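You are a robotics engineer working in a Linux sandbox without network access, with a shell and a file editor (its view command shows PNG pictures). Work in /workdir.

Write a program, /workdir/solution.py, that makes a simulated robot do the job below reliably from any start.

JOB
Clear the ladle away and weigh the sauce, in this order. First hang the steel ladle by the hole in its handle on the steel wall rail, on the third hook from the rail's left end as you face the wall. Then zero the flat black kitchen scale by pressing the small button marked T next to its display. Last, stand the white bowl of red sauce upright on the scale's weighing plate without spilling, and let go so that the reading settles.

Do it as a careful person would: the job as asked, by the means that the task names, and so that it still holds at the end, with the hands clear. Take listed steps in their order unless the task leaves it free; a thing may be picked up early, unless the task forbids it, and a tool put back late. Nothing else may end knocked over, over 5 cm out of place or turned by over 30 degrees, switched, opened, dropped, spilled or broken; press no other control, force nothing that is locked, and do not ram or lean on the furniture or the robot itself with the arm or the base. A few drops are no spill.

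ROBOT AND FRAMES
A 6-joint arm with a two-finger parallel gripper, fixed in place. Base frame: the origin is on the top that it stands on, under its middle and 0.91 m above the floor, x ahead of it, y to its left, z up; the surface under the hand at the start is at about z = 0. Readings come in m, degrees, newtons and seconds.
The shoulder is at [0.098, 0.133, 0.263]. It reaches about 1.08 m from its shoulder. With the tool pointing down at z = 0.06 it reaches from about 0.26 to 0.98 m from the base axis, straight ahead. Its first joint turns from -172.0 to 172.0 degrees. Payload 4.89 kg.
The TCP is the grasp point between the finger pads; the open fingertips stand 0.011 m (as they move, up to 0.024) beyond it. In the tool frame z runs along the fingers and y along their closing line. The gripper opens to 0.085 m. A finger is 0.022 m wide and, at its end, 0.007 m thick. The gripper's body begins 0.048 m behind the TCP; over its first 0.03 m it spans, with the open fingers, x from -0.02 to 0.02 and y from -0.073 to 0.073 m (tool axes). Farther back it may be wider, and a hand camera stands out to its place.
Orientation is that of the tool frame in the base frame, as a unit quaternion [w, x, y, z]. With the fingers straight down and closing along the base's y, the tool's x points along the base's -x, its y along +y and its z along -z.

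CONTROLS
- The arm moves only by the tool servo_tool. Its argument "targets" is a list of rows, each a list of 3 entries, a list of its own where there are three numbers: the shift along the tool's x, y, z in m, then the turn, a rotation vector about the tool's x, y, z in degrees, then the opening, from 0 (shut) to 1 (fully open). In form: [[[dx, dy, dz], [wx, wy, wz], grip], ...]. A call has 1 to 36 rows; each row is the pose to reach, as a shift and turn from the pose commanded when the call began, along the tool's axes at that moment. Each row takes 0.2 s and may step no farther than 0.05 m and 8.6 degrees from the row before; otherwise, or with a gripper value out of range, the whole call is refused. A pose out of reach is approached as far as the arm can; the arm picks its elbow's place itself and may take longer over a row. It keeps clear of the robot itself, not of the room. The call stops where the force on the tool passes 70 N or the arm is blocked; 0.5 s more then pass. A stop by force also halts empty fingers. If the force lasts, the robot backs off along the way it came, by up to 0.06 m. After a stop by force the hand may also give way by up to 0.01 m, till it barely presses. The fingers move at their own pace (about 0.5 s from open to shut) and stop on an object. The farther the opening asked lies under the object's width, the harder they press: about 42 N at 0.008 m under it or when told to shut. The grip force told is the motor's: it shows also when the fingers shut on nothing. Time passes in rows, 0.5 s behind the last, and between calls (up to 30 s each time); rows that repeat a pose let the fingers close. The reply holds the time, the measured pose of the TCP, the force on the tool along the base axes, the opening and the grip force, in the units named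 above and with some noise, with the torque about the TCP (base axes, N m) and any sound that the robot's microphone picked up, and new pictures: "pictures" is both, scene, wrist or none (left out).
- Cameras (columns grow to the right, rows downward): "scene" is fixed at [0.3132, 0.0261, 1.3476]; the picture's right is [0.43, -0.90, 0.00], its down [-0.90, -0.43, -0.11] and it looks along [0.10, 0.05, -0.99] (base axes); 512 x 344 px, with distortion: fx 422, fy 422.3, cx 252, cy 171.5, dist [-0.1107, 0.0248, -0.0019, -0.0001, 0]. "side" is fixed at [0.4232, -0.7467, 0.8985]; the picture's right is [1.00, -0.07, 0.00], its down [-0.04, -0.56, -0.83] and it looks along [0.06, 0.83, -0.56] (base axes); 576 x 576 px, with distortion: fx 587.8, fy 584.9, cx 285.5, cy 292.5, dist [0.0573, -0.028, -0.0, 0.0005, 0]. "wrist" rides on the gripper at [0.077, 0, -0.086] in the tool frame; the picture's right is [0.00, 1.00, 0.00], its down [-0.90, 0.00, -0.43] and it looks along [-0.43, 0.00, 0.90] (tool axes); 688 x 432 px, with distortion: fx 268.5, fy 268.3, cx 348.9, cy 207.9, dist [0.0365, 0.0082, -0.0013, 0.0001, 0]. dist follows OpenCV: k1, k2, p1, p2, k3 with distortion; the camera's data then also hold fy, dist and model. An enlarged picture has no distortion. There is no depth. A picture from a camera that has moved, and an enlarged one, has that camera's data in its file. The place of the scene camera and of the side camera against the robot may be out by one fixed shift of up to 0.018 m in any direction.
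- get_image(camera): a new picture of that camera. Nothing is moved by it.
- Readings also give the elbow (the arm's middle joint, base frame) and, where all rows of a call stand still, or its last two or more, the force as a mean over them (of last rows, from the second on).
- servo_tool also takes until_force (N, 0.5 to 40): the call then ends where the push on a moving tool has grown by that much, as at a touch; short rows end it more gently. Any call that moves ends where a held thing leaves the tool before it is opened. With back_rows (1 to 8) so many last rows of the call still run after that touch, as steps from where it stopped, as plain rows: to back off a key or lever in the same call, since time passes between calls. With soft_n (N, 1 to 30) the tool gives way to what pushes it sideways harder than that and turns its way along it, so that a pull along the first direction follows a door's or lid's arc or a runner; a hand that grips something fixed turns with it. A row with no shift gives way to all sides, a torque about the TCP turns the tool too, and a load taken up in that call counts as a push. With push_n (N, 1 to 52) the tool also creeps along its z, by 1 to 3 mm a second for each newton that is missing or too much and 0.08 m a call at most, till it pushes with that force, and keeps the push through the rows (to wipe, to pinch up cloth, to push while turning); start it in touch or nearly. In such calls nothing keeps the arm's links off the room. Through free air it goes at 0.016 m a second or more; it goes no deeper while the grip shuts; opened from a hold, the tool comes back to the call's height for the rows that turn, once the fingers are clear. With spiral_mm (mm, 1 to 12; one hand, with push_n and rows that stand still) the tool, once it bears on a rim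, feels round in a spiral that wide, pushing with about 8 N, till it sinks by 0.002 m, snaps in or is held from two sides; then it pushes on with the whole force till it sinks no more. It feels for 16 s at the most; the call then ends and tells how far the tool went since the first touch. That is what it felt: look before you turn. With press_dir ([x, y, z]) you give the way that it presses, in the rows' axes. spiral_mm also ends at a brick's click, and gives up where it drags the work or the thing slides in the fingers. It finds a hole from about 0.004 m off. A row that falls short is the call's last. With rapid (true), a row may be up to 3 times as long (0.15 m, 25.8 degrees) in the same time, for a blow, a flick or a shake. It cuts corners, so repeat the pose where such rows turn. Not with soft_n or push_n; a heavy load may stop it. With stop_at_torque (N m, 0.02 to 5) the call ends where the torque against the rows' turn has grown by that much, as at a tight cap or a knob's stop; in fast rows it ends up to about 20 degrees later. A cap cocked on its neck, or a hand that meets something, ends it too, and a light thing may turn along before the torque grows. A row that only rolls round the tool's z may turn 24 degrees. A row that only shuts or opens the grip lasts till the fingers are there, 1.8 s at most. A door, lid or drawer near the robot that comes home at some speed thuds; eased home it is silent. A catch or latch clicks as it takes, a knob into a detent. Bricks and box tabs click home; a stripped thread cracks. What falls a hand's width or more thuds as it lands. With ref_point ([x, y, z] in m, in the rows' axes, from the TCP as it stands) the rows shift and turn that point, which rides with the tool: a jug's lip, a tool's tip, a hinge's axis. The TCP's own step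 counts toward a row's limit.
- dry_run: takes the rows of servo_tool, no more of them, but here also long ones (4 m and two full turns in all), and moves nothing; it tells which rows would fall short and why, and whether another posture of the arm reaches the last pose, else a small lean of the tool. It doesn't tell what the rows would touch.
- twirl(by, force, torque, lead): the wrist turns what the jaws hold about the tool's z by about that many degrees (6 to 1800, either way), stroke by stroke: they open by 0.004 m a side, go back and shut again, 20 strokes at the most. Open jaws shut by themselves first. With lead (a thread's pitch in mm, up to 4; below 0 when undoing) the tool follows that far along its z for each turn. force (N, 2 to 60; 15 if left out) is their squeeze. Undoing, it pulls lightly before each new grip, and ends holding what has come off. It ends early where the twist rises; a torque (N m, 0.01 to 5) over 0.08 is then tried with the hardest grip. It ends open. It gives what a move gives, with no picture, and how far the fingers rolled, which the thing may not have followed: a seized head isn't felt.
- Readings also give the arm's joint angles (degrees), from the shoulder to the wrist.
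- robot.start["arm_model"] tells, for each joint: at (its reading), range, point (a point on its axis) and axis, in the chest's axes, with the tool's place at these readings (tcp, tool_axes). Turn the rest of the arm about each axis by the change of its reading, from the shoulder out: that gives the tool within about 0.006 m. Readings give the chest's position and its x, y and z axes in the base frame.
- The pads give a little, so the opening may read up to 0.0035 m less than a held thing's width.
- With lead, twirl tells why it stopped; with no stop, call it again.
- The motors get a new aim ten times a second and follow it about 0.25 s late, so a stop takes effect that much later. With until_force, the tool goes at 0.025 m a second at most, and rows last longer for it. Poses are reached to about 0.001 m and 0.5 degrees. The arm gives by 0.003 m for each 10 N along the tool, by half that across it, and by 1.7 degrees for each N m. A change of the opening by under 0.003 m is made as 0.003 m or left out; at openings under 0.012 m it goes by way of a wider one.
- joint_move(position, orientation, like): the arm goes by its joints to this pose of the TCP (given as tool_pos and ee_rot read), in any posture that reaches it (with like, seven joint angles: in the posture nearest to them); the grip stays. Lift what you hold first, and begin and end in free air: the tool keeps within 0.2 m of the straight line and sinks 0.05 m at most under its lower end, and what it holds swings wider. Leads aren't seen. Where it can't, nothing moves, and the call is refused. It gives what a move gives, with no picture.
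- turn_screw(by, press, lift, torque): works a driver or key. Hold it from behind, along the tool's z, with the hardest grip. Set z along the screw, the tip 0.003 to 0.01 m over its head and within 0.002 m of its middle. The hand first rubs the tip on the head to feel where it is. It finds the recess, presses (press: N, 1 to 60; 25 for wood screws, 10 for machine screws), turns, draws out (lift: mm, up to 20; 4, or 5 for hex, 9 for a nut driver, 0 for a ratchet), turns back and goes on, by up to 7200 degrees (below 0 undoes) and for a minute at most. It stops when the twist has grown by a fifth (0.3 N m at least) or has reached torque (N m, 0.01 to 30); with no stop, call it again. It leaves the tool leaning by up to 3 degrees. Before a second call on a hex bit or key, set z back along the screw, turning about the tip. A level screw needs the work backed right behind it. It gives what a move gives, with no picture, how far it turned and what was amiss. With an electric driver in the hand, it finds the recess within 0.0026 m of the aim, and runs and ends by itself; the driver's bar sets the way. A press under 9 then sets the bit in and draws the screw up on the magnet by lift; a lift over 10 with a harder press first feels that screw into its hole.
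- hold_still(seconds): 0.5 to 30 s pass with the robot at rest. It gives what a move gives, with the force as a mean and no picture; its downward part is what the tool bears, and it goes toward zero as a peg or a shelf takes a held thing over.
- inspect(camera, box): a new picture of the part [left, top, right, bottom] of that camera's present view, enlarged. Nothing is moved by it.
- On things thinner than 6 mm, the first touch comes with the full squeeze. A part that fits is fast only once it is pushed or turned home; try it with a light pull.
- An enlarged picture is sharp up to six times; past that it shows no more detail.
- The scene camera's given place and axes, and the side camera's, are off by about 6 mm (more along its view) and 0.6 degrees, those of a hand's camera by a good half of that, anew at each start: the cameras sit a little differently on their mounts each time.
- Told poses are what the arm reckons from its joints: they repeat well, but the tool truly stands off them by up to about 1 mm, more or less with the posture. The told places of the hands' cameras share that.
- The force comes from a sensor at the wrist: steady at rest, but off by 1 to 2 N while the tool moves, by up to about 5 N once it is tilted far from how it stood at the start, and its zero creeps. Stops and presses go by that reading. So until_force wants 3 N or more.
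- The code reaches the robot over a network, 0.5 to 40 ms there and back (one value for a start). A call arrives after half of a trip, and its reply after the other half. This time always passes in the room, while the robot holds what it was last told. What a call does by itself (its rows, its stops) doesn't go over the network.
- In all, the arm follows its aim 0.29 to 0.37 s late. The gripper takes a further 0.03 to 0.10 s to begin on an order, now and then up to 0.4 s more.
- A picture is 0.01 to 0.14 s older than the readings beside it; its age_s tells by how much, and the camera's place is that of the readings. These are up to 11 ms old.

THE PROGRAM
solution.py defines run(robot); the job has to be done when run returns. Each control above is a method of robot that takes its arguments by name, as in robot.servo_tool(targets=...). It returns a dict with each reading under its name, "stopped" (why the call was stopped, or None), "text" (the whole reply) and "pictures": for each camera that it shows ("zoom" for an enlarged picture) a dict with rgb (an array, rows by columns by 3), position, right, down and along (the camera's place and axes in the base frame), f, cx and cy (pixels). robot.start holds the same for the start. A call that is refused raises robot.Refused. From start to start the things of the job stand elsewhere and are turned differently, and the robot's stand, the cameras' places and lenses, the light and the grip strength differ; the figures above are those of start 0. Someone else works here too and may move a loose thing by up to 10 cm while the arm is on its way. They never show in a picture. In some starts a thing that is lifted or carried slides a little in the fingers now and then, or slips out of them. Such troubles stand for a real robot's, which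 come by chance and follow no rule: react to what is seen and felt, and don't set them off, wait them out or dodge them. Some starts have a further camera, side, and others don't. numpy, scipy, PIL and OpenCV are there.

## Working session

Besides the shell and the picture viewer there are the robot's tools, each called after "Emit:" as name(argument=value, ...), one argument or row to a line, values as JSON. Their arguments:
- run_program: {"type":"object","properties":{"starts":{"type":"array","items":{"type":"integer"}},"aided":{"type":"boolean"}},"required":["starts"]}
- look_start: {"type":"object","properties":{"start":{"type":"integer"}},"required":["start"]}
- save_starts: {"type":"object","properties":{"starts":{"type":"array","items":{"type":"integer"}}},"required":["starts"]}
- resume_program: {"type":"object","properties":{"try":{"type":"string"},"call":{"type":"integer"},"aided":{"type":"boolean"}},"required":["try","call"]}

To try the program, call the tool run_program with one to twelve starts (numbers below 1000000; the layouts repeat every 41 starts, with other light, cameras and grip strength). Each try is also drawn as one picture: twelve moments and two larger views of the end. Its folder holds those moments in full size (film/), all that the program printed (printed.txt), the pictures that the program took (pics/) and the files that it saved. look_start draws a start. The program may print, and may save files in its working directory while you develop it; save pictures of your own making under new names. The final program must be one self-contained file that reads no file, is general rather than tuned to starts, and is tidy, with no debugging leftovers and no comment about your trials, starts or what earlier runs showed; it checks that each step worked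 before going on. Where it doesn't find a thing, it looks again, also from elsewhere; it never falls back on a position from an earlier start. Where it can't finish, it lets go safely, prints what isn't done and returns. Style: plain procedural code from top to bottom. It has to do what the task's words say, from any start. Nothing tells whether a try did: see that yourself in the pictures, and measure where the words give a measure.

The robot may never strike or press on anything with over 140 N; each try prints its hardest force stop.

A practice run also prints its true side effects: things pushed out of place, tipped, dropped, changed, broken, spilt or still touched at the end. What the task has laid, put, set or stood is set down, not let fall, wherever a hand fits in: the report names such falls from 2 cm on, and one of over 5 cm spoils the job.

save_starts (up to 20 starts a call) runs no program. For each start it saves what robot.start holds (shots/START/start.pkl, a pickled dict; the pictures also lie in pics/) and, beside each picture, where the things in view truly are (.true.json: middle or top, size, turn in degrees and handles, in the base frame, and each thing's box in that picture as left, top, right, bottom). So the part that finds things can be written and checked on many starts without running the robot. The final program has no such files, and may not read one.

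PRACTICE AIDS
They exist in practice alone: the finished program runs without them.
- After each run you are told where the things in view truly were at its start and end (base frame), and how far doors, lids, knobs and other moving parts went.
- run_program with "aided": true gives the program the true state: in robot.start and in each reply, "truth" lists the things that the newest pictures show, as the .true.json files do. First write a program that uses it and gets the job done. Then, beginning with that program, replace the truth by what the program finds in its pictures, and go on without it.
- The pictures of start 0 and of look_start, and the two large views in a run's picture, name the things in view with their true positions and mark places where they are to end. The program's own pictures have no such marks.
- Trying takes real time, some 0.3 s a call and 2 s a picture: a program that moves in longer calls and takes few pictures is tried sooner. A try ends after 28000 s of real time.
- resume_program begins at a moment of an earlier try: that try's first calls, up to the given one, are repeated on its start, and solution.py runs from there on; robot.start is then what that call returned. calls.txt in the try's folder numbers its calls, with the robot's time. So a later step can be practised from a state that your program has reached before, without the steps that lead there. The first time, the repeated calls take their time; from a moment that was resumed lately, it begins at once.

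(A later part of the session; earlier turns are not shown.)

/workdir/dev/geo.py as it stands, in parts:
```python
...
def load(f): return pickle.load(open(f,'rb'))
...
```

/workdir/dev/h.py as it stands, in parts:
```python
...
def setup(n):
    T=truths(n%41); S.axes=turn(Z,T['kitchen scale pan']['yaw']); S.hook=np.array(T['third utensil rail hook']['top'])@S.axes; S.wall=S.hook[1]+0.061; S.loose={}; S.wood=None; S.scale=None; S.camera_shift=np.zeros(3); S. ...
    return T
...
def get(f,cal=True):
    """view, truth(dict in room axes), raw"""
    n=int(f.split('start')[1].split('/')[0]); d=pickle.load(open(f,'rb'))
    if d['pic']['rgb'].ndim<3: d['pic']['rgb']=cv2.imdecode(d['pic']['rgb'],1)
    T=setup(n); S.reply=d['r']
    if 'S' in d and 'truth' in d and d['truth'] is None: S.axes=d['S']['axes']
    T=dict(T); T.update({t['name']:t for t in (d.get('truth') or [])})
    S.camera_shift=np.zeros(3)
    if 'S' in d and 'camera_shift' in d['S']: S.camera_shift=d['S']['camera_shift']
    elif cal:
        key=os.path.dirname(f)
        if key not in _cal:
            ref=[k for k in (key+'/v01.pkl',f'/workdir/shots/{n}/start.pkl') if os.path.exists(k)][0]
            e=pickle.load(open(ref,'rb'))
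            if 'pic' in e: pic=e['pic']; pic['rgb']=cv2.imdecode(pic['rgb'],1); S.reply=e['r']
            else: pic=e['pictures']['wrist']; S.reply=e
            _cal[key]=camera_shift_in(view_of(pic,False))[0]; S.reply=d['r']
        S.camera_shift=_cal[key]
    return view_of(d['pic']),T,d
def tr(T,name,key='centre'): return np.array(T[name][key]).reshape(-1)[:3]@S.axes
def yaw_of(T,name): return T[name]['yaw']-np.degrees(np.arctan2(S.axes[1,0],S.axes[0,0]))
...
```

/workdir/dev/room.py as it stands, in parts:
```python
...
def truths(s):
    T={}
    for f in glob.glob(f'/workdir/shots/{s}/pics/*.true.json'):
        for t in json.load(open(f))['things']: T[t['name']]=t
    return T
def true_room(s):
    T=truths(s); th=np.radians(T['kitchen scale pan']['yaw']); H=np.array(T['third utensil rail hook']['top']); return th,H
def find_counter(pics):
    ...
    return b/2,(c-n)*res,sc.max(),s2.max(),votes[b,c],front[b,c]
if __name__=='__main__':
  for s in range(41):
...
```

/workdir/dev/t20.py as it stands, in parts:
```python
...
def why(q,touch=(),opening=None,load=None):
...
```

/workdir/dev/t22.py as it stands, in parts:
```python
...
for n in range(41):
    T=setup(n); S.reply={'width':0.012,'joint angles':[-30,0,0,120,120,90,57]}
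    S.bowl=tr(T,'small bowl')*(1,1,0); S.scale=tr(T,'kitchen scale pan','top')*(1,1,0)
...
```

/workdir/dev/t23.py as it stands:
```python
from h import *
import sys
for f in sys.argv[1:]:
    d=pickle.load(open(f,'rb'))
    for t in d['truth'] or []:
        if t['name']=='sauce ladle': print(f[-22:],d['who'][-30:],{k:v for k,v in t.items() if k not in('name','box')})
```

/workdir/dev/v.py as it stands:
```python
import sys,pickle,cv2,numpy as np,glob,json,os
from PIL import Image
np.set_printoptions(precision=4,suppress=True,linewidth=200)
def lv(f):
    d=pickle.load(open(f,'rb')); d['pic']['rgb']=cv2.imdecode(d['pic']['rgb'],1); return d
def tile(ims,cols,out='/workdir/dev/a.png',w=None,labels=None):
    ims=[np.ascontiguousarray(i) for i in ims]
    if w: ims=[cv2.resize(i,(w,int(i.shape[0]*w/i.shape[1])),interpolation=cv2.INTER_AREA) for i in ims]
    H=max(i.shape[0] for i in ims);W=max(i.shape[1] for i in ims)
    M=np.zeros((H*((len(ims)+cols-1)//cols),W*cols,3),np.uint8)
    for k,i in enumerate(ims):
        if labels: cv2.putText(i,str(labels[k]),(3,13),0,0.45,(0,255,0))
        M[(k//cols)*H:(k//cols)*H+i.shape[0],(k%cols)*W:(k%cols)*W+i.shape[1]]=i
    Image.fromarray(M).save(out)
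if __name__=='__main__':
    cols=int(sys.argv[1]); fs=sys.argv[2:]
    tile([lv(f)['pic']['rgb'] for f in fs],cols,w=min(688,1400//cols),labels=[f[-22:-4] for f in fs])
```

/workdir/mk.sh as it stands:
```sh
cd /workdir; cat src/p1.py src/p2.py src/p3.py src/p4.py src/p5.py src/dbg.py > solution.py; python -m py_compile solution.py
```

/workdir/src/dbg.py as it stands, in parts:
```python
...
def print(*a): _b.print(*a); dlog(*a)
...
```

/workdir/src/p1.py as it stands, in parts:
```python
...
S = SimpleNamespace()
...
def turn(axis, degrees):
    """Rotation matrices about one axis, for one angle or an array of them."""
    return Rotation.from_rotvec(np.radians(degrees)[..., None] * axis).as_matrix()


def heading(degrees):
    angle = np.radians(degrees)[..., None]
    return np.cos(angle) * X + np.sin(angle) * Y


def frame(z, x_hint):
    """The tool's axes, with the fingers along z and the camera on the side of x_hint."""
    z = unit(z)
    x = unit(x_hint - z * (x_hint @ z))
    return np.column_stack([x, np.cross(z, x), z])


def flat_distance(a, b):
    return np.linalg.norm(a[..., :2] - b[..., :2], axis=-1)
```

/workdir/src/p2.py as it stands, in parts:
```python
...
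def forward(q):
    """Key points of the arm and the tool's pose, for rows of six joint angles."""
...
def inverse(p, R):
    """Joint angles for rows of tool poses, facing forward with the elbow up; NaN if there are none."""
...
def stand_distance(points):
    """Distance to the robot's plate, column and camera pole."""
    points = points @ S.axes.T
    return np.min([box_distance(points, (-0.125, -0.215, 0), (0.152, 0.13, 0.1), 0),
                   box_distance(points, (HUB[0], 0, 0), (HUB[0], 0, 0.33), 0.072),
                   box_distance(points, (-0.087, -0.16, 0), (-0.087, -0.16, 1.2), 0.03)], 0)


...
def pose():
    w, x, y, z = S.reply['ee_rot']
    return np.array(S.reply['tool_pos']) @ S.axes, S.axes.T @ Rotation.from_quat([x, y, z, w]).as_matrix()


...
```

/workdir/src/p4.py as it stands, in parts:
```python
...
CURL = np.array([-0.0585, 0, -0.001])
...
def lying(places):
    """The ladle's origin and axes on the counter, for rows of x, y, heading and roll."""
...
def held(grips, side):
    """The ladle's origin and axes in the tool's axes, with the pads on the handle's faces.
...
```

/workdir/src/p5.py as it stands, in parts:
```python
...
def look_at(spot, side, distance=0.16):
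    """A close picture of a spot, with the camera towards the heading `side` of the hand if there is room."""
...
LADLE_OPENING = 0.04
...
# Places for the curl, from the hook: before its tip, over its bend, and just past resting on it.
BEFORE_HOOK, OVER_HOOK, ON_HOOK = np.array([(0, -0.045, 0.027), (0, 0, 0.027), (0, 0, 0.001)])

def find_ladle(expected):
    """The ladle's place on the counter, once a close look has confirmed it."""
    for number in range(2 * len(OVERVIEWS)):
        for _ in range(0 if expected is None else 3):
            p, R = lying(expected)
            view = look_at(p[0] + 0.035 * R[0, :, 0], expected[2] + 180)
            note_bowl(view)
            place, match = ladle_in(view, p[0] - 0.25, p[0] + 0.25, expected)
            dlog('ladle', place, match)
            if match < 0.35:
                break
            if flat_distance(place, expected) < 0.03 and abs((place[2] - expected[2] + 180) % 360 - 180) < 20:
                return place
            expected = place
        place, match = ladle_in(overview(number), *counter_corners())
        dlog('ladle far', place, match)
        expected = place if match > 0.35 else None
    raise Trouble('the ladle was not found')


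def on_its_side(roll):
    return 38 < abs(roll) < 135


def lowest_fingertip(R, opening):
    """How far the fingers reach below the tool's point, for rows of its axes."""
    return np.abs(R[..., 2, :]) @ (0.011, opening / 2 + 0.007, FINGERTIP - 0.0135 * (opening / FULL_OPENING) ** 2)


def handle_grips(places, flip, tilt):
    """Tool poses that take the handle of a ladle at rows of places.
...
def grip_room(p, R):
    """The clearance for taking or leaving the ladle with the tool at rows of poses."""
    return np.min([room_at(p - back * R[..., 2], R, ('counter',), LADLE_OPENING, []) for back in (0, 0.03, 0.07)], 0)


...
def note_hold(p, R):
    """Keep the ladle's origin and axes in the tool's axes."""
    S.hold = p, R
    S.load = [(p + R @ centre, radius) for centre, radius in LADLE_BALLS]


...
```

View /workdir/dev/a.png

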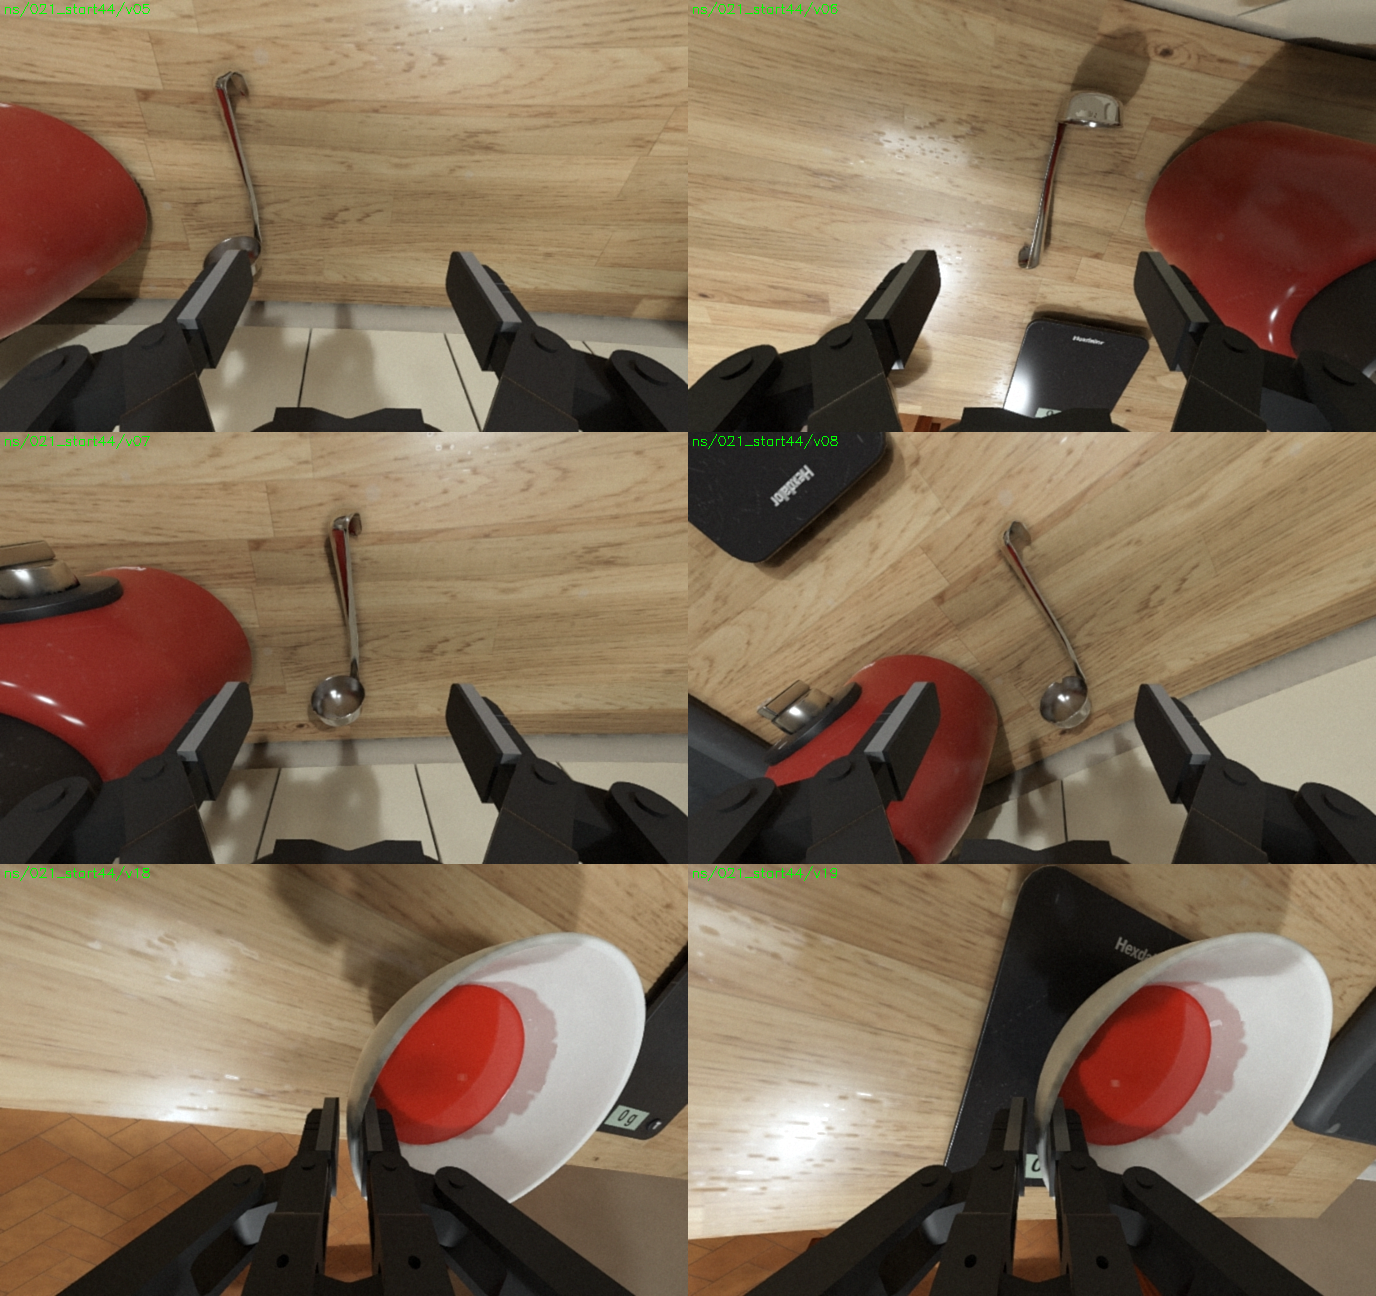

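```bash
cd /workdir/dev && sed -i "s/if t\['name'\]=='sauce ladle'/if t['name']==os.environ.get('N','sauce ladle')/; s/not in('name','box')/not in('name','box','size')/" t23.py && N='small bowl' python t23.py ../runs/021_start44/v1[6-9].pkl ../runs/021_start44/v2*.pkl ../runs/021_start46/v1[3-7].pkl ../runs/021_start42/v1[3-9].pkl; sed -n '/bowl again/,$p' ../runs/021_start44/log.txt | cut -c1-150;  sed -n '/bowl again/,$p' ../runs/021_start42/log.txt | cut -c1-150
```

```text
ns/021_start44/v16.pkl d_bowl>look_at>counter_picture {'centre': [0.418, -0.18, 0.034], 'yaw': -74.0, 'tilt': 0, 'foot_top_z': [0.0, 0.068]}
ns/021_start44/v17.pkl bowl>take_bowl>counter_picture {'centre': [0.418, -0.18, 0.034], 'yaw': -74.0, 'tilt': 0, 'foot_top_z': [0.0, 0.068]}
ns/021_start44/v18.pkl owl>carry_bowl>counter_picture {'centre': [0.421, -0.176, 0.064], 'yaw': -71.0, 'tilt': 1, 'foot_top_z': [0.028, 0.1]}
ns/021_start44/v19.pkl owl>carry_bowl>counter_picture {'centre': [0.721, -0.078, 0.066], 'yaw': -70.0, 'tilt': 1, 'foot_top_z': [0.03, 0.101]}
ns/021_start44/v20.pkl owl>carry_bowl>counter_picture {'centre': [0.715, -0.081, 0.071], 'yaw': -70.0, 'tilt': 1, 'foot_top_z': [0.035, 0.106]}
ns/021_start44/v21.pkl d_bowl>look_at>counter_picture {'centre': [0.715, -0.081, 0.052], 'yaw': -70.0, 'tilt': 0, 'foot_top_z': [0.018, 0.086]}
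ns/021_start46/v13.pkl d_bowl>look_at>counter_picture {'centre': [0.456, -0.11, 0.034], 'yaw': 166.0, 'tilt': 0, 'foot_top_z': [0.0, 0.068]}
ns/021_start46/v14.pkl bowl>take_bowl>counter_picture {'centre': [0.456, -0.11, 0.034], 'yaw': 166.0, 'tilt': 0, 'foot_top_z': [0.0, 0.068]}
ns/021_start46/v15.pkl owl>carry_bowl>counter_picture {'centre': [0.455, -0.107, 0.068], 'yaw': 166.0, 'tilt': 2, 'foot_top_z': [0.031, 0.104]}
ns/021_start46/v16.pkl owl>carry_bowl>counter_picture {'centre': [0.814, -0.027, 0.068], 'yaw': 170.0, 'tilt': 2, 'foot_top_z': [0.031, 0.104]}
ns/021_start46/v17.pkl d_bowl>look_at>counter_picture {'centre': [0.814, -0.027, 0.052], 'yaw': 170.0, 'tilt': 0, 'foot_top_z': [0.018, 0.086]}
ns/021_start42/v13.pkl d_bowl>look_at>counter_picture {'centre': [0.59, -0.198, 0.034], 'yaw': -76.0, 'tilt': 0, 'foot_top_z': [0.0, 0.068]}
ns/021_start42/v14.pkl bowl>take_bowl>counter_picture {'centre': [0.59, -0.198, 0.034], 'yaw': -76.0, 'tilt': 0, 'foot_top_z': [0.0, 0.068]}
ns/021_start42/v15.pkl owl>carry_bowl>counter_picture {'centre': [0.589, -0.196, 0.068], 'yaw': -75.0, 'tilt': 2, 'foot_top_z': [0.032, 0.105]}
ns/021_start42/v16.pkl owl>carry_bowl>counter_picture {'centre': [0.878, -0.079, 0.07], 'yaw': -76.0, 'tilt': 2, 'foot_top_z': [0.034, 0.106]}
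ns/021_start42/v17.pkl owl>carry_bowl>counter_picture {'centre': [0.878, -0.089, 0.073], 'yaw': -77.0, 'tilt': 2, 'foot_top_z': [0.037, 0.11]}
ns/021_start42/v18.pkl d_bowl>look_at>counter_picture {'centre': [0.878, -0.089, 0.052], 'yaw': -76.0, 'tilt': 0, 'foot_top_z': [0.018, 0.086]}
bowl again [ 0.0009 -0.0004  0.    ] 0.6462599398987819
  servo t=144 [ 0.353 -0.198  0.065] [-70  13   0 154 167  73   0] w 0.0344 F [1.2, -1.1, 0.6]  
  servo t=145 [ 0.353 -0.198  0.065] [-70  13   0 153 166  73   0] w 0.0108 F [1.1, -1.9, 0.4]  
  servo t=148 [ 0.353 -0.199  0.1  ] [-70   3   0 152 156  73   0] w 0.0101 F [1.9, -1.7, -3.9]  
  hold_ t=149 [ 0.352 -0.199  0.1  ] [-70   3   0 152 156  73   0] w 0.0101 F [1.9, -1.5, -3.8]  
  pic 18 weigh_bowl>carry_bowl>counter_picture
held bowl [0.0012 0.0057 0.0072] 0.4820277540457466
  servo t=155 [ 0.652 -0.098  0.101] [-28  29   0 117 157  77  43] w 0.0101 F [0.6, -0.9, -3.9]  
  hold_ t=156 [ 0.652 -0.098  0.101] [-28  29   0 117 157  77  43] w 0.0101 F [0.5, -1.1, -3.7]  
  pic 19 weigh_bowl>carry_bowl>counter_picture
held bowl [-0.0003 -0.0003  0.0003] 0.456316000299437
scale under bowl (array([ 0.7173, -0.0738,  0.6288]), np.float64(0.19599344130963858)) [ 0.7192 -0.0734  0.3772]
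  servo t=157 [ 0.646 -0.102  0.106] [-29  28   0 118 157  77  42] w 0.0101 F [1.3, -0.7, -3.8]  
  hold_ t=158 [ 0.646 -0.102  0.106] [-29  28   0 118 157  77  42] w 0.0101 F [1.3, -0.7, -3.8]  
  pic 20 weigh_bowl>carry_bowl>counter_picture
held bowl [-0.0001  0.0041  0.0035] 0.45541545284644736
scale under bowl (array([ 0.718 , -0.0735,  0.659 ]), np.float64(0.20130809287748208)) [ 0.7192 -0.0734  0.3772]
  servo t=160 [ 0.646 -0.102  0.087] [-29  30   0 118 160  77  42] w 0.0101 F [0.9, -1.2, -3.2] stopped in row 7: the force on the tool changed by as 
  servo t=162 [ 0.646 -0.102  0.087] [-29  30   0 118 160  77  42] w 0.0131 F [0.4, -1.9, 0.6]  
  servo t=163 [ 0.646 -0.102  0.087] [-29  30   0 118 160  77  42] w 0.034 F [0.4, -2.0, 0.4]  
  servo t=166 [ 0.621 -0.111  0.173] [-31  17   0 119 147  76  40] w 0.0344 F [0.6, -1.0, -1.1]  
  servo t=167 [ 0.621 -0.111  0.173] [-31  17   0 119 147  76  40] w 0.0851 F [0.8, -0.9, -0.9]  
  joint t=169 [ 0.723 -0.055  0.232] [-17  28   0  88 115  90  74] w 0.0851 F [1.3, -0.4, -0.5]  
  pic 21 find_bowl>look_at>counter_picture
bowl [ 0.7174 -0.0722  0.018 ] [ 0.7192 -0.0734  0.3772]
Done: the ladle hangs on the third hook, the scale was zeroed, and the bowl stands on it.
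bowl again [0.0005 0.0017 0.    ] 0.6336369885853151
  servo t=118 [ 0.594 -0.268  0.064] [-44  37   0 100 124  79 130] w 0.0346 F [-0.4, -0.2, -0.2]  
  servo t=119 [ 0.594 -0.269  0.064] [-44  37   0  99 124  79 130] w 0.0103 F [0.3, -1.0, -0.5]  
  servo t=122 [ 0.594 -0.269  0.1  ] [-44  34   0  98 119  79 130] w 0.0103 F [-0.8, -0.1, -4.8]  
  hold_ t=123 [ 0.594 -0.269  0.1  ] [-44  34   0  98 119  79 130] w 0.0103 F [-0.8, -0.2, -4.7]  
  pic 15 weigh_bowl>carry_bowl>counter_picture
held bowl [ 0.0012 -0.0014  0.0009] 0.4590712630166205
  servo t=130 [ 0.882 -0.153  0.101] [-24  61   0  47 100  75 151] w 0.0103 F [-0.7, -0.2, -4.7]  
  hold_ t=131 [ 0.882 -0.153  0.101] [-24  61   0  47 100  75 151] w 0.0103 F [-0.6, -0.4, -4.4]  
  pic 16 weigh_bowl>carry_bowl>counter_picture
held bowl [-0.0029 -0.0087  0.0075] 0.45305335591784845
scale under bowl (array([ 0.8801, -0.0817, -0.4661]), np.float64(0.5757402638765926)) [ 0.876  -0.0794 -0.0502]
  servo t=132 [ 0.882 -0.163  0.105] [-25  62   0  46  99  75 151] w 0.0103 F [-0.3, -0.2, -4.1]  
  hold_ t=133 [ 0.882 -0.163  0.105] [-25  62   0  46  99  75 151] w 0.0103 F [-0.3, -0.2, -4.4]  
  pic 17 weigh_bowl>carry_bowl>counter_picture
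held bowl [0.0004 0.     0.    ] 0.44654926430255987
scale under bowl (array([ 0.8802, -0.0819, -0.4737]), np.float64(0.543515961005006)) [ 0.876  -0.0794 -0.0502]
  servo t=136 [ 0.882 -0.162  0.083] [-25  63   0  46 101  74 150] w 0.0099 F [-0.5, -0.6, -3.2] stopped in row 8: the force on the tool changed by as
  servo t=137 [ 0.882 -0.162  0.083] [-25  63   0  46 101  75 150] w 0.0129 F [-0.2, -1.1, -0.5]  
  servo t=138 [ 0.882 -0.162  0.083] [-25  63   0  46 101  75 150] w 0.0338 F [-0.1, -1.1, -0.5]  
  servo t=140 [ 0.884 -0.189  0.169] [-26  61   0  37  90  75 149] w 0.0338 F [0.2, -0.3, -0.1]  
  servo t=142 [ 0.884 -0.189  0.169] [-26  61   0  37  90  75 149] w 0.0851 F [-0.2, -0.2, -0.2]  
  joint t=144 [ 0.888 -0.481  0.591] [-44  49   0  24 123  66 113] w 0.0851 F [0.3, -2.5, 0.4]  
  joint t=145 [ 0.867 -0.413  0.538] [-36  38   0  46 129  87 103] w 0.0851 F [1.0, -1.9, 0.5]  
  joint t=146 [ 0.804 -0.339  0.493] [-29  28   0  66 133 108  92] w 0.0851 F [1.1, -1.2, 0.2]  
  joint t=147 [ 0.849 -0.03   0.23 ] [-10  39   0  75 128  96  79] w 0.0851 F [0.0, -0.2, 0.3]  
  pic 18 find_bowl>look_at>counter_picture
bowl [ 0.8773 -0.0867  0.018 ] [ 0.876  -0.0794 -0.0502]
Done: the ladle hangs on the third hook, the scale was zeroed, and the bowl stands on it.
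```

```bash
cd /workdir && python - <<'E'
s=open('src/p5.py').read()
s=s.replace("return 38 < abs(roll) < 135","return 25 < abs(roll) < 135")
s=s.replace("look_at(p[0] + 0.035 * R[0, :, 0], expected[2] + 180)","look_at(p[0] + 0.06 * R[0, :, 0], expected[2] + 180, 0.17)")
s=s.replace("(0, 0, 0.027), (0, 0, 0.001)])","(0, 0, 0.027), (0, 0, 0.003)])")
open('src/p5.py','w').write(s)
E
cat > dev/sim.py <<'E'
"""kinematic stand-in with truth for vision: checks planning offline"""
import sys; sys.path.insert(0,'/workdir/dev')
from room import truths, load
import numpy as np, time, os
from types import SimpleNamespace as NS
from scipy.spatial.transform import Rotation
SRC=''.join(open(f'/workdir/src/p{k}.py').read() for k in range(1,6))
def trial(n,shake=0,verbose=False,seed=0):
    G={}; exec(compile(SRC,'all','exec'),G); S=G['S']; g=NS(**G); T=truths(n); rng=np.random.default_rng(n+100*seed)
    A=g.turn(g.Z,T['kitchen scale pan']['yaw']); rot=T['kitchen scale pan']['yaw']
    hook=np.array(T['third utensil rail hook']['top'])@A; L=T['sauce ladle']; yaw=L['yaw']-rot
    W=NS(ladle=np.append((np.array(L['centre'])@A-0.038*g.heading(yaw))[:2],[yaw,0]),bowl=np.array(T['small bowl']['centre'])@A*(1,1,0),scale=np.array(T['kitchen scale pan']['top'])@A*(1,1,0),held=None,hung=False,notes=[],sweep=0,low=1)
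    if shake:
        for _ in range(100):
            l=W.ladle+np.append(g.heading(rng.uniform(0,360))[:2]*rng.uniform(0.03,0.1),[rng.uniform(-30,30),0])
            pts=l[:2]+np.outer(np.linspace(-0.06,0.11,8),g.heading(l[2])[:2])
            if pts[:,1].max()<hook[1]+0.02 and (pts@A.T[:2,:2])[:,0].min()>0.19 and np.linalg.norm(pts-W.bowl[:2],axis=1).min()>0.1 and np.linalg.norm(pts-W.scale[:2],axis=1).min()>0.14: W.ladle=l; break
    class Fake:
        class Refused(Exception): pass
        def __init__(s): s.start=load(f'/workdir/shots/{n}/start.pkl'); s.r=dict(s.start,text='heard: click',stopped=None); s.calls=0
        def put(s,q):
            a=g.forward(q); x,y,z,w=Rotation.from_matrix(S.axes@a.R[0]).as_quat()
            W.sweep+=np.abs(np.delete(s.r['joint angles'],2)-q)[:5].max()
            s.r=dict(s.r,tool_pos=S.axes@a.p[0],ee_rot=[w,x,y,z],stopped=None); s.r['joint angles']=np.insert(q,2,0); s.calls+=1
            if verbose>1: print('   ',a.p[0].round(3),q.round())
            return s.r
        def joint_move(s,position,orientation,like): return s.put(np.delete(like,2))
        def servo_tool(s,targets,**k):
            p,R=g.pose(); d,w,grip=targets[-1]; p=p+R@d; R=R@Rotation.from_rotvec(w,degrees=True).as_matrix()
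            if np.abs(d).max()+np.abs(w).max()==0:
                s.r=dict(s.r,width=grip*0.085)
                if grip==0:
                    if not W.hung and g.flat_distance(p,W.ladle)<0.03: W.held='ladle'; s.r['width']=0.0165 if abs(W.ladle[3])<20 else 0.0036; W.notes.append('edge' if abs(W.ladle[3])<20 else 'face')
                    elif g.flat_distance(p,W.bowl)<0.085 and p[2]<0.09: W.held='bowl'; s.r['width']=0.011; W.foot=(W.bowl-p)@R
                elif W.held=='ladle':
                    o,a=p+R@S.hold[0],R@S.hold[1]; W.held=None
                    if p[2]>0.3: W.hung=True
                    else:
                        new=np.array([o[0],o[1],np.degrees(np.arctan2(a[1,0],a[0,0])),np.copysign(40,a[2,1])]); W.notes.append('moved %.2f/%.0f'%(g.flat_distance(new,W.ladle),(new[2]-W.ladle[2]+180)%360-180)); W.ladle=new
                elif W.held=='bowl': W.held=None; W.bowl=(p+R@W.foot)*(1,1,0)+0.018*g.Z
                return s.r
            q=np.delete(s.r['joint angles'],2).astype(float)
            for d,w,_ in targets:
                p0,R0=g.pose(); p=p0+R0@d; R=R0@Rotation.from_rotvec(w,degrees=True).as_matrix()
                for _ in range(6):
                    a=g.forward(q+np.vstack([np.zeros(6),0.01*np.eye(6)]))
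                    e=lambda k,p,R: np.append(p-a.p[k],0.2*Rotation.from_matrix(R@a.R[k].T).as_rotvec())
                    J=np.array([e(0,a.p[k],a.R[k]) for k in range(1,7)]).T/0.01
                    q=q+np.linalg.solve(J.T@J+1e-9*np.eye(6),J.T@e(0,p,R))
            return s.put(q)
        def hold_still(s,seconds): return s.r
    G['dlog']=(lambda *a: print(*a)) if verbose else (lambda *a: None)
    G['print']=lambda *a: W.notes.append(a[0][:4] if a[0].startswith('Done') else a[0])
    G.update(view_of=lambda *a: None,picture=lambda **k: None,counter_picture=lambda: None,wall_in=lambda v:(rot+90,hook[1]+0.061,20),camera_shift_in=lambda v:(np.ones(3)*1e-5,1),
      third_hook_in=lambda v:hook,bowl_in=lambda *a:(W.bowl,0.6),fit_bowl=lambda *a:(W.bowl,0.6),scale_in=lambda *a:(W.scale,0.6),fit_scale=lambda *a:(W.scale,0.6),ladle_in=lambda *a:(W.ladle,0.6),
      curl_in=lambda v,side:(np.array([0.054,0.014*side,-0.002,18.5,12.5]),0.6),hook_near=lambda v,h:(hook,0.3),hanging_match=lambda v,h:(0,0.6*W.hung),held_bowl=lambda v,f:f)
    tv=G['travel']
    def travel(p,R):
        ok=tv(p,R)
        if not ok: W.notes.append('notravel:'+sys._getframe(1).f_code.co_name)
        return ok
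    G['travel']=travel
    f=Fake(); t=time.time(); G['run'](f)
    return f'{n}: {" | ".join(W.notes)} calls {f.calls} sweep {W.sweep:.0f} {time.time()-t:.0f}s'
def job(a):
    try: return trial(*a)
    except Exception as e:
        import traceback; return f'{a[0]}: CRASH '+traceback.format_exc()[-400:]
if __name__=='__main__':
    np.set_printoptions(precision=3,suppress=True,linewidth=200)
    shake=int(sys.argv[1]); ns=[int(a) for a in sys.argv[2:]] or range(41)
    from multiprocessing import Pool
    with Pool(2) as P:
        for r in P.imap(job,[(n,shake,int(os.environ.get('V',0)),shake) for n in ns]): print(r,flush=True)
E
cd dev; export OMP_NUM_THREADS=1 OPENBLAS_NUM_THREADS=1; timeout 560 python sim.py 0
```

```text
0: Not done: hanging the ladle, zeroing the scale, weighing the bowl (there is no room to grip the ladle). calls 7 sweep 189 0s
1: edge | moved 0.00/0 | face | Not done: zeroing the scale, weighing the bowl (the T button did not click). calls 59 sweep 1161 2s
2: edge | moved 0.00/0 | face | face | moved 0.02/-15 | face | face | moved 0.00/0 | face | face | moved 0.00/0 | face | face | moved 0.00/0 | face | face | moved 0.00/0 | face | face | moved 0.00/0 | face | face | moved 0.00/0 | face | face | moved 0.00/0 | face | face | moved 0.00/0 | face | face | moved 0.00/0 | face | face | moved 0.00/0 | face | face | moved 0.00/0 | face | face | moved 0.00/0 | Not done: hanging the ladle, zeroing the scale, weighing the bowl (the ladle could not be hung). calls 117 sweep 2467 4s
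3: edge | moved 0.00/0 | face | Not done: zeroing the scale, weighing the bowl (the T button did not click). calls 47 sweep 889 1s
4: edge | moved 0.06/-7 | face | Not done: zeroing the scale, weighing the bowl (the T button did not click). calls 48 sweep 780 1s
5: edge | moved 0.01/-15 | face | Not done: zeroing the scale, weighing the bowl (the T button did not click). calls 59 sweep 1267 2s
6: edge | moved 0.00/0 | face | Not done: zeroing the scale, weighing the bowl (the T button did not click). calls 44 sweep 787 1s
7: edge | moved 0.00/0 | face | Not done: zeroing the scale, weighing the bowl (the T button did not click). calls 66 sweep 1440 4s
8: edge | moved 0.08/8 | face | Not done: zeroing the scale, weighing the bowl (the T button did not click). calls 56 sweep 1061 2s
9: edge | moved 0.00/0 | face | Not done: zeroing the scale, weighing the bowl (the T button did not click). calls 51 sweep 989 1s
10: edge | moved 0.09/-44 | face | Not done: zeroing the scale, weighing the bowl (the T button did not click). calls 48 sweep 888 1s
11: edge | moved 0.03/-6 | face | Not done: zeroing the scale, weighing the bowl (the T button did not click). calls 46 sweep 946 1s
12: Not done: hanging the ladle, zeroing the scale, weighing the bowl (there is no room to grip the ladle). calls 6 sweep 182 0s
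13: edge | moved 0.00/0 | face | Not done: zeroing the scale, weighing the bowl (the T button did not click). calls 66 sweep 1387 3s
14: edge | moved 0.00/0 | face | Not done: zeroing the scale, weighing the bowl (the T button did not click). calls 46 sweep 772 1s
15: edge | moved 0.02/58 | face | Not done: zeroing the scale, weighing the bowl (the T button did not click). calls 58 sweep 1244 2s
16: edge | moved 0.00/0 | face | Not done: zeroing the scale, weighing the bowl (the T button did not click). calls 45 sweep 906 1s
17: edge | moved 0.00/0 | face | Not done: zeroing the scale, weighing the bowl (the T button did not click). calls 60 sweep 1283 2s
18: edge | moved 0.14/2 | face | Not done: zeroing the scale, weighing the bowl (the T button did not click). calls 53 sweep 1091 1s
19: edge | moved 0.00/0 | face | Not done: zeroing the scale, weighing the bowl (the T button did not click). calls 44 sweep 766 1s
20: edge | moved 0.00/0 | face | Not done: zeroing the scale, weighing the bowl (the T button did not click). calls 44 sweep 913 1s
21: edge | moved 0.00/0 | face | Not done: zeroing the scale, weighing the bowl (the T button did not click). calls 46 sweep 772 1s
22: edge | moved 0.00/0 | face | Not done: zeroing the scale, weighing the bowl (the T button did not click). calls 52 sweep 1100 1s
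23: edge | moved 0.07/33 | face | Not done: zeroing the scale, weighing the bowl (the T button did not click). calls 59 sweep 1185 2s
24: edge | moved 0.04/7 | face | Not done: zeroing the scale, weighing the bowl (the T button did not click). calls 46 sweep 920 1s
25: edge | moved 0.14/-90 | face | Not done: zeroing the scale, weighing the bowl (the T button did not click). calls 49 sweep 915 1s
26: edge | moved 0.02/-26 | face | Not done: zeroing the scale, weighing the bowl (the T button did not click). calls 45 sweep 883 1s
27: edge | moved 0.09/13 | face | Not done: zeroing the scale, weighing the bowl (the T button did not click). calls 51 sweep 855 1s
28: edge | moved 0.04/-48 | face | Not done: zeroing the scale, weighing the bowl (the T button did not click). calls 68 sweep 1412 3s
29: edge | moved 0.02/-33 | face | Not done: zeroing the scale, weighing the bowl (the T button did not click). calls 51 sweep 937 1s
30: edge | moved 0.00/0 | face | Not done: zeroing the scale, weighing the bowl (the T button did not click). calls 53 sweep 998 1s
31: edge | moved 0.10/3 | face | Not done: zeroing the scale, weighing the bowl (the T button did not click). calls 46 sweep 945 1s
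32: edge | moved 0.00/-0 | face | Not done: zeroing the scale, weighing the bowl (the T button did not click). calls 53 sweep 1072 1s
33: notravel:find_hook | notravel:find_hook | notravel:find_hook | notravel:find_hook | notravel:find_hook | Not done: hanging the ladle, zeroing the scale, weighing the bowl (the third hook was not found). calls 0 sweep 0 32s
34: edge | moved 0.03/-21 | face | Not done: zeroing the scale, weighing the bowl (the T button did not click). calls 67 sweep 1482 3s
35: edge | moved 0.00/0 | face | Not done: zeroing the scale, weighing the bowl (the T button did not click). calls 44 sweep 847 1s
36: edge | moved 0.02/-17 | face | Not done: zeroing the scale, weighing the bowl (the T button did not click). calls 70 sweep 1269 3s
37: edge | moved 0.01/17 | face | Not done: zeroing the scale, weighing the bowl (the T button did not click). calls 62 sweep 1359 2s
38: edge | moved 0.00/0 | face | Not done: zeroing the scale, weighing the bowl (the T button did not click). calls 45 sweep 883 1s
39: edge | moved 0.00/-0 | face | Not done: zeroing the scale, weighing the bowl (the T button did not click). calls 44 sweep 760 1s
40: edge | moved 0.11/-31 | face | Not done: zeroing the scale, weighing the bowl (the T button did not click). calls 46 sweep 839 1s
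```

```bash
cd /workdir/dev && python - <<'E'
s=open('sim.py').read()
s=s.replace("            q=np.delete(s.r['joint angles'],2).astype(float)\n            for d,w,_ in targets:","            q=np.delete(s.r['joint angles'],2).astype(float)\n            for d,w,_ in targets[:-2] if k.get('until_force')==8 else targets:")
open('sim.py','w').write(s)
E
cat > t24.py <<'E'
from t20 import *
for n in (0,12):
    T=setup(n); S.reply={'width':0.04}
    L=T['sauce ladle']; yaw=yaw_of(T,'sauce ladle'); place=np.append((tr(T,'sauce ladle')-0.038*heading(yaw))[:2],[yaw,0]); print(n,place,S.hook)
    for flip in (0,1):
        for tilt in (0,15,-15,30,-30,-45):
            p,R=handle_grips(place,flip,tilt); print('  ',flip,tilt,[why(inverse(p-b*R[...,2],R),('counter',),LADLE_OPENING,[]) for b in (0,0.07)],inverse(p,R).round())
T=setup(2)
for side in (1,-1):
    p,R=held(np.array([0.054,0.014*side,-0.002,18.5,12.5]),side); note_hold(p[0],R[0])
    for lean in (0,-4,4,-8,-12,8,-16):
        turns = turn(X, lean) @ np.column_stack([-Z, -side * Y, -side * X]) @ S.hold[1].T
        points = S.hook - turns @ (S.hold[0] + S.hold[1] @ CURL)
        print(side,lean,[why(inverse(points+at,turns),('rail',),LADLE_OPENING) for at in (BEFORE_HOOK,OVER_HOOK,ON_HOOK)],inverse(points,turns).round())
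E
python t24.py
```

```text
0 [   0.3366    0.2726 -149.        0.    ] [0.4   0.289 0.515]
   0 0 ['unreachable', 'unreachable'] [[nan nan nan nan nan nan]]
   0 15 ['unreachable', 'unreachable'] [[nan nan nan nan nan nan]]
   0 -15 ['unreachable', '-0.009 bottles/wrist'] [[nan nan nan nan nan nan]]
   0 30 ['unreachable', 'unreachable'] [[nan nan nan nan nan nan]]
   0 -30 ['unreachable', 'unreachable'] [[nan nan nan nan nan nan]]
   0 -45 ['unreachable', 'unreachable'] [[nan nan nan nan nan nan]]
   1 0 ['-0.025 bottles/wrist', '0.018 wall/hand'] [[ 24.  24. 142. 167.  90.  -7.]]
   1 15 ['-0.011 wall/wrist', '-0.020 wall/wrist'] [[ 25.  25. 131. 142.  91.  -5.]]
   1 -15 ['-0.042 bottles/wrist', '-0.009 bottles/wrist'] [[ 23.  31. 152. 198.  88.  -8.]]
   1 30 ['-0.047 wall/wrist', '-0.065 wall/wrist'] [[ 26.  31. 120. 120.  92.  -4.]]
   1 -30 ['unreachable', 'unreachable'] [[nan nan nan nan nan nan]]
   1 -45 ['unreachable', 'unreachable'] [[nan nan nan nan nan nan]]
12 [  0.2399   0.1133 -73.       0.    ] [0.4   0.389 0.515]
   0 0 ['unreachable', 'unreachable'] [[nan nan nan nan nan nan]]
   0 15 ['unreachable', 'unreachable'] [[nan nan nan nan nan nan]]
   0 -15 ['unreachable', 'unreachable'] [[nan nan nan nan nan nan]]
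   0 30 ['unreachable', '-0.005 bottles/wrist'] [[nan nan nan nan nan nan]]
   0 -30 ['unreachable', 'unreachable'] [[nan nan nan nan nan nan]]
   0 -45 ['unreachable', '0.037 self/'] [[nan nan nan nan nan nan]]
   1 0 ['unreachable', 'unreachable'] [[nan nan nan nan nan nan]]
   1 15 ['unreachable', 'unreachable'] [[nan nan nan nan nan nan]]
   1 -15 ['unreachable', 'unreachable'] [[nan nan nan nan nan nan]]
   1 30 ['unreachable', '-0.005 bottles/wrist'] [[nan nan nan nan nan nan]]
   1 -30 ['unreachable', 'unreachable'] [[nan nan nan nan nan nan]]
   1 -45 ['unreachable', '0.045 stand/wrist'] [[nan nan nan nan nan nan]]
1 0 ['-0.053 bracket/elbow', '-0.051 bracket/elbow', '-0.051 bracket/elbow'] [[-26. -23. 119.  48.  28.  25.]]
1 -4 ['-0.057 bracket/elbow', '-0.052 bracket/elbow', '-0.052 bracket/elbow'] [[-25. -24. 119.  53.  30.  31.]]
1 4 ['-0.044 bracket/elbow', '-0.048 bracket/elbow', '-0.046 bracket/elbow'] [[-26. -21. 119.  42.  26.  18.]]
1 -8 ['-0.058 bracket/elbow', '-0.051 bracket/elbow', '-0.051 bracket/elbow'] [[-25. -25. 118.  57.  33.  36.]]
1 -12 ['-0.056 bracket/elbow', '-0.049 bracket/elbow', '-0.049 bracket/elbow'] [[-24. -26. 117.  61.  35.  41.]]
1 8 ['-0.032 bracket/elbow', '-0.041 bracket/elbow', '-0.040 bracket/elbow'] [[-26. -19. 120.  36.  24.  11.]]
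1 -16 ['-0.054 bracket/elbow', '-0.047 bracket/elbow', '-0.047 bracket/elbow'] [[-23. -27. 116.  65.  38.  45.]]
-1 0 ['-0.018 bracket/elbow', '-0.029 bracket/elbow', '-0.028 bracket/elbow'] [[-23. -15. 114.  44.  32.  44.]]
-1 -4 ['-0.026 bracket/elbow', '-0.032 bracket/elbow', '-0.031 bracket/elbow'] [[-22. -17. 113.  48.  34.  50.]]
-1 4 ['-0.007 bracket/elbow', '-0.024 bracket/elbow', '-0.022 bracket/elbow'] [[-23. -14. 114.  39.  30.  38.]]
-1 -8 ['-0.033 bracket/elbow', '-0.034 bracket/elbow', '-0.034 bracket/elbow'] [[-22. -18. 112.  52.  36.  55.]]
-1 -12 ['-0.038 bracket/elbow', '-0.035 bracket/elbow', '-0.035 bracket/elbow'] [[-21. -19. 112.  56.  39.  60.]]
-1 8 ['0.001 cupboard/wrist', '-0.016 bracket/elbow', '-0.012 bracket/elbow'] [[-23. -12. 114.  34.  29.  32.]]
-1 -16 ['-0.040 bracket/elbow', '-0.036 bracket/elbow', '-0.036 bracket/elbow'] [[-20. -20. 111.  59.  41.  65.]]
```

```bash
cd /workdir/dev && python - <<'E'
from v import *
ims=[]
for n in (0,12,2,33):
    for c in ('scene','side'):
        f=glob.glob(f'/workdir/shots/{n}/pics/*{c}.png')
        if f: ims.append(cv2.resize(np.array(Image.open(f[0]).convert('RGB')),(460,int(460*(344/512 if c=='scene' else 1)))))
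tile(ims,3)
E
```

```text
(no output)
```

View /workdir/dev/a.png

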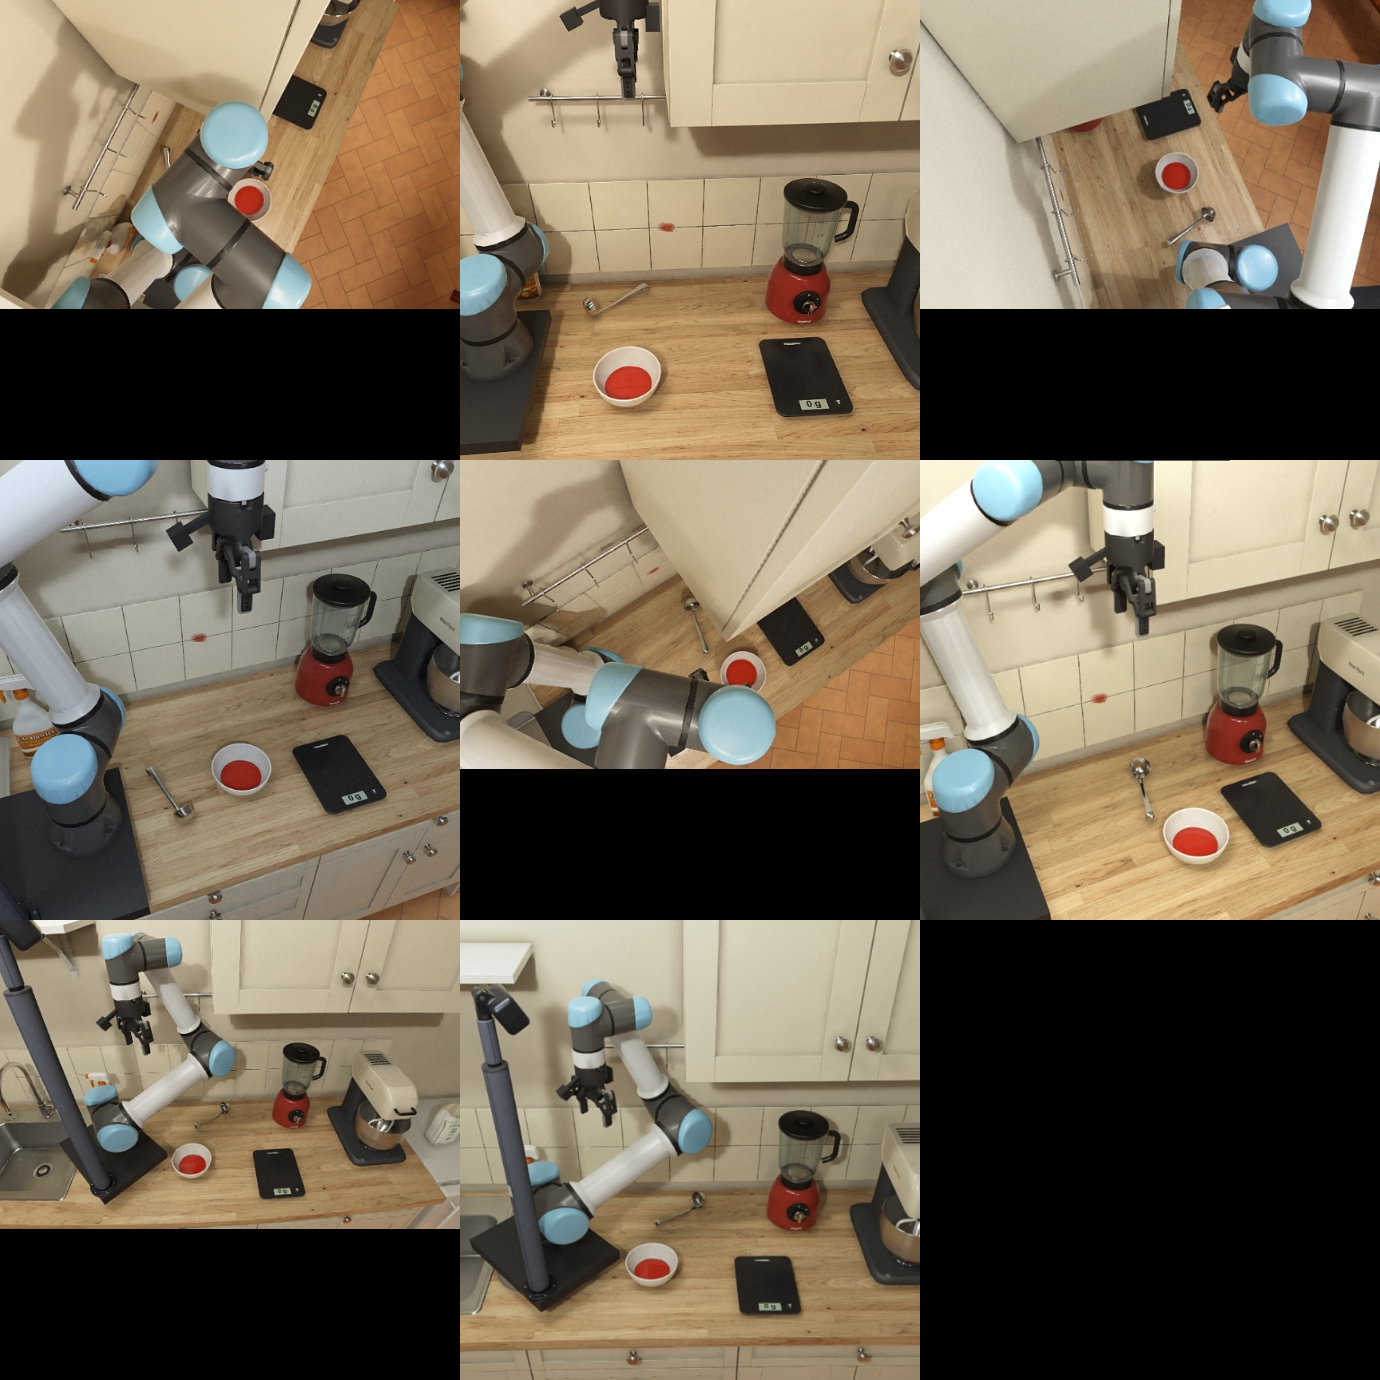

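```bash
cd /workdir/dev && cat > t25.py <<'E'
from t20 import *
import h
st=pickle.load(open('/workdir/shots/0/start.pkl','rb'))
for j in st['arm_model']['joints'] if 'joints' in st['arm_model'] else st['arm_model'].items(): print(j)
def grips(places,flip,tilt,lean):
    p,_=lying(places)
    R = turn(Z, places[:, 2]) @ turn(X,lean) @ turn(Y, -tilt) @ frame(-Z, X if flip else -X)
    height = np.maximum(lowest_fingertip(R, 0.003), lowest_fingertip(R, LADLE_OPENING)) + 0.0025
    return p + R[..., 2] * ((height - p[:, 2]) / R[:, 2, 2])[:, None], R, (height - p[:, 2]) / -R[:, 2, 2]
rng=np.random.default_rng(0)
for n in (0,12,2,18,25,27,28,31,33):
    T=setup(n); S.reply={'width':0.04}
    yaw=yaw_of(T,'sauce ladle'); place=np.append((tr(T,'sauce ladle')-0.038*heading(yaw))[:2],[yaw,0])
    P=place+np.column_stack([heading(rng.uniform(0,360,150))[:,:2]*rng.uniform(0.03,0.1,(150,1)),rng.uniform(-30,30,150),np.zeros(150)]); P[0]=place
    pts=P[:,None,:2]+np.linspace(-0.06,0.12,8)[:,None]*heading(P[:,2])[:,None,:2]
    ok=(pts[...,1].max(1)<S.wall-0.03)&(stand_distance(np.insert(pts,2,0.02,-1)).min(1)>0.02); ok[0]=True; P=P[ok]
    out=[]
    for leans in ((0,),(0,12,-12),(0,12,-12,20,-20),(0,15,-15,30,-30)):
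        r=np.max([grip_room(*grips(P,f,t,l)[:2]) for f in (0,1) for t in (0,15,-15,30,-30,40,-40) for l in leans],0)
        out.append('%.3f %.2f'%(r[0],(r>0).mean()))
    print(n,len(P),out)
for t,l in ((0,0),(20,0),(30,0),(40,0),(0,12),(0,20),(30,20),(0,30)): print(t,l,grips(P[:1],0,t,l)[2])
E
python t25.py
```

```text
('at', [-15.82, -14.52, 0.0, 66.0, 51.4, 90.03, -15.9])
('range', [[-170.0, 170.0], [-95.0, 112.0], [0.0, 0.0], [2.0, 164.0], [-66.0, 273.0], [-170.0, 170.0], [-175.0, 175.0]])
('point', [[0.06, 0.0, 0.0], [0.0976, 0.1328, 0.0], [0.0976, 0.1328, 0.0], [-0.0406, 0.0358, 0.4115], [0.2544, -0.0478, 0.6556], [0.289, 0.0744, 0.6556], [0.3851, 0.0471, 0.5555]])
('axis', [[0.0, 0.0, 1.0], [0.2726, 0.9621, 0.0], [0.0, 0.0, 0.0], [0.2726, 0.9621, 0.0], [-0.2726, -0.9621, 0.0], [-0.9621, 0.2726, 0.0013], [-0.0014, -0.0002, -1.0]])
('slides', [False, False, False, False, False, False, False])
('tcp', [0.3849, 0.0471, 0.4135])
('tool_axes', [[-1.0, -0.0014, 0.0014], [-0.0014, 1.0, -0.0002], [-0.0014, -0.0002, -1.0]])
0 98 ['-0.020 0.70', '0.022 0.92', '0.032 1.00', '0.031 1.00']
12 121 ['-0.054 0.50', '0.007 0.80', '0.037 0.96', '0.040 0.98']
2 150 ['0.048 1.00', '0.048 1.00', '0.048 1.00', '0.048 1.00']
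18 86 ['0.018 0.94', '0.036 0.99', '0.037 1.00', '0.037 1.00']
25 134 ['0.041 0.77', '0.041 0.83', '0.041 0.86', '0.041 0.86']
27 131 ['0.033 0.79', '0.039 0.98', '0.039 1.00', '0.040 1.00']
28 143 ['0.044 0.92', '0.044 0.99', '0.044 1.00', '0.044 1.00']
31 91 ['0.031 0.93', '0.041 0.99', '0.041 1.00', '0.040 1.00']
33 119 ['0.025 0.94', '0.040 1.00', '0.040 1.00', '0.039 1.00']
0 0 [0.0132]
20 0 [0.0165]
30 0 [0.0178]
40 0 [0.019]
0 12 [0.0157]
0 20 [0.0193]
30 20 [0.0254]
0 30 [0.0241]
```

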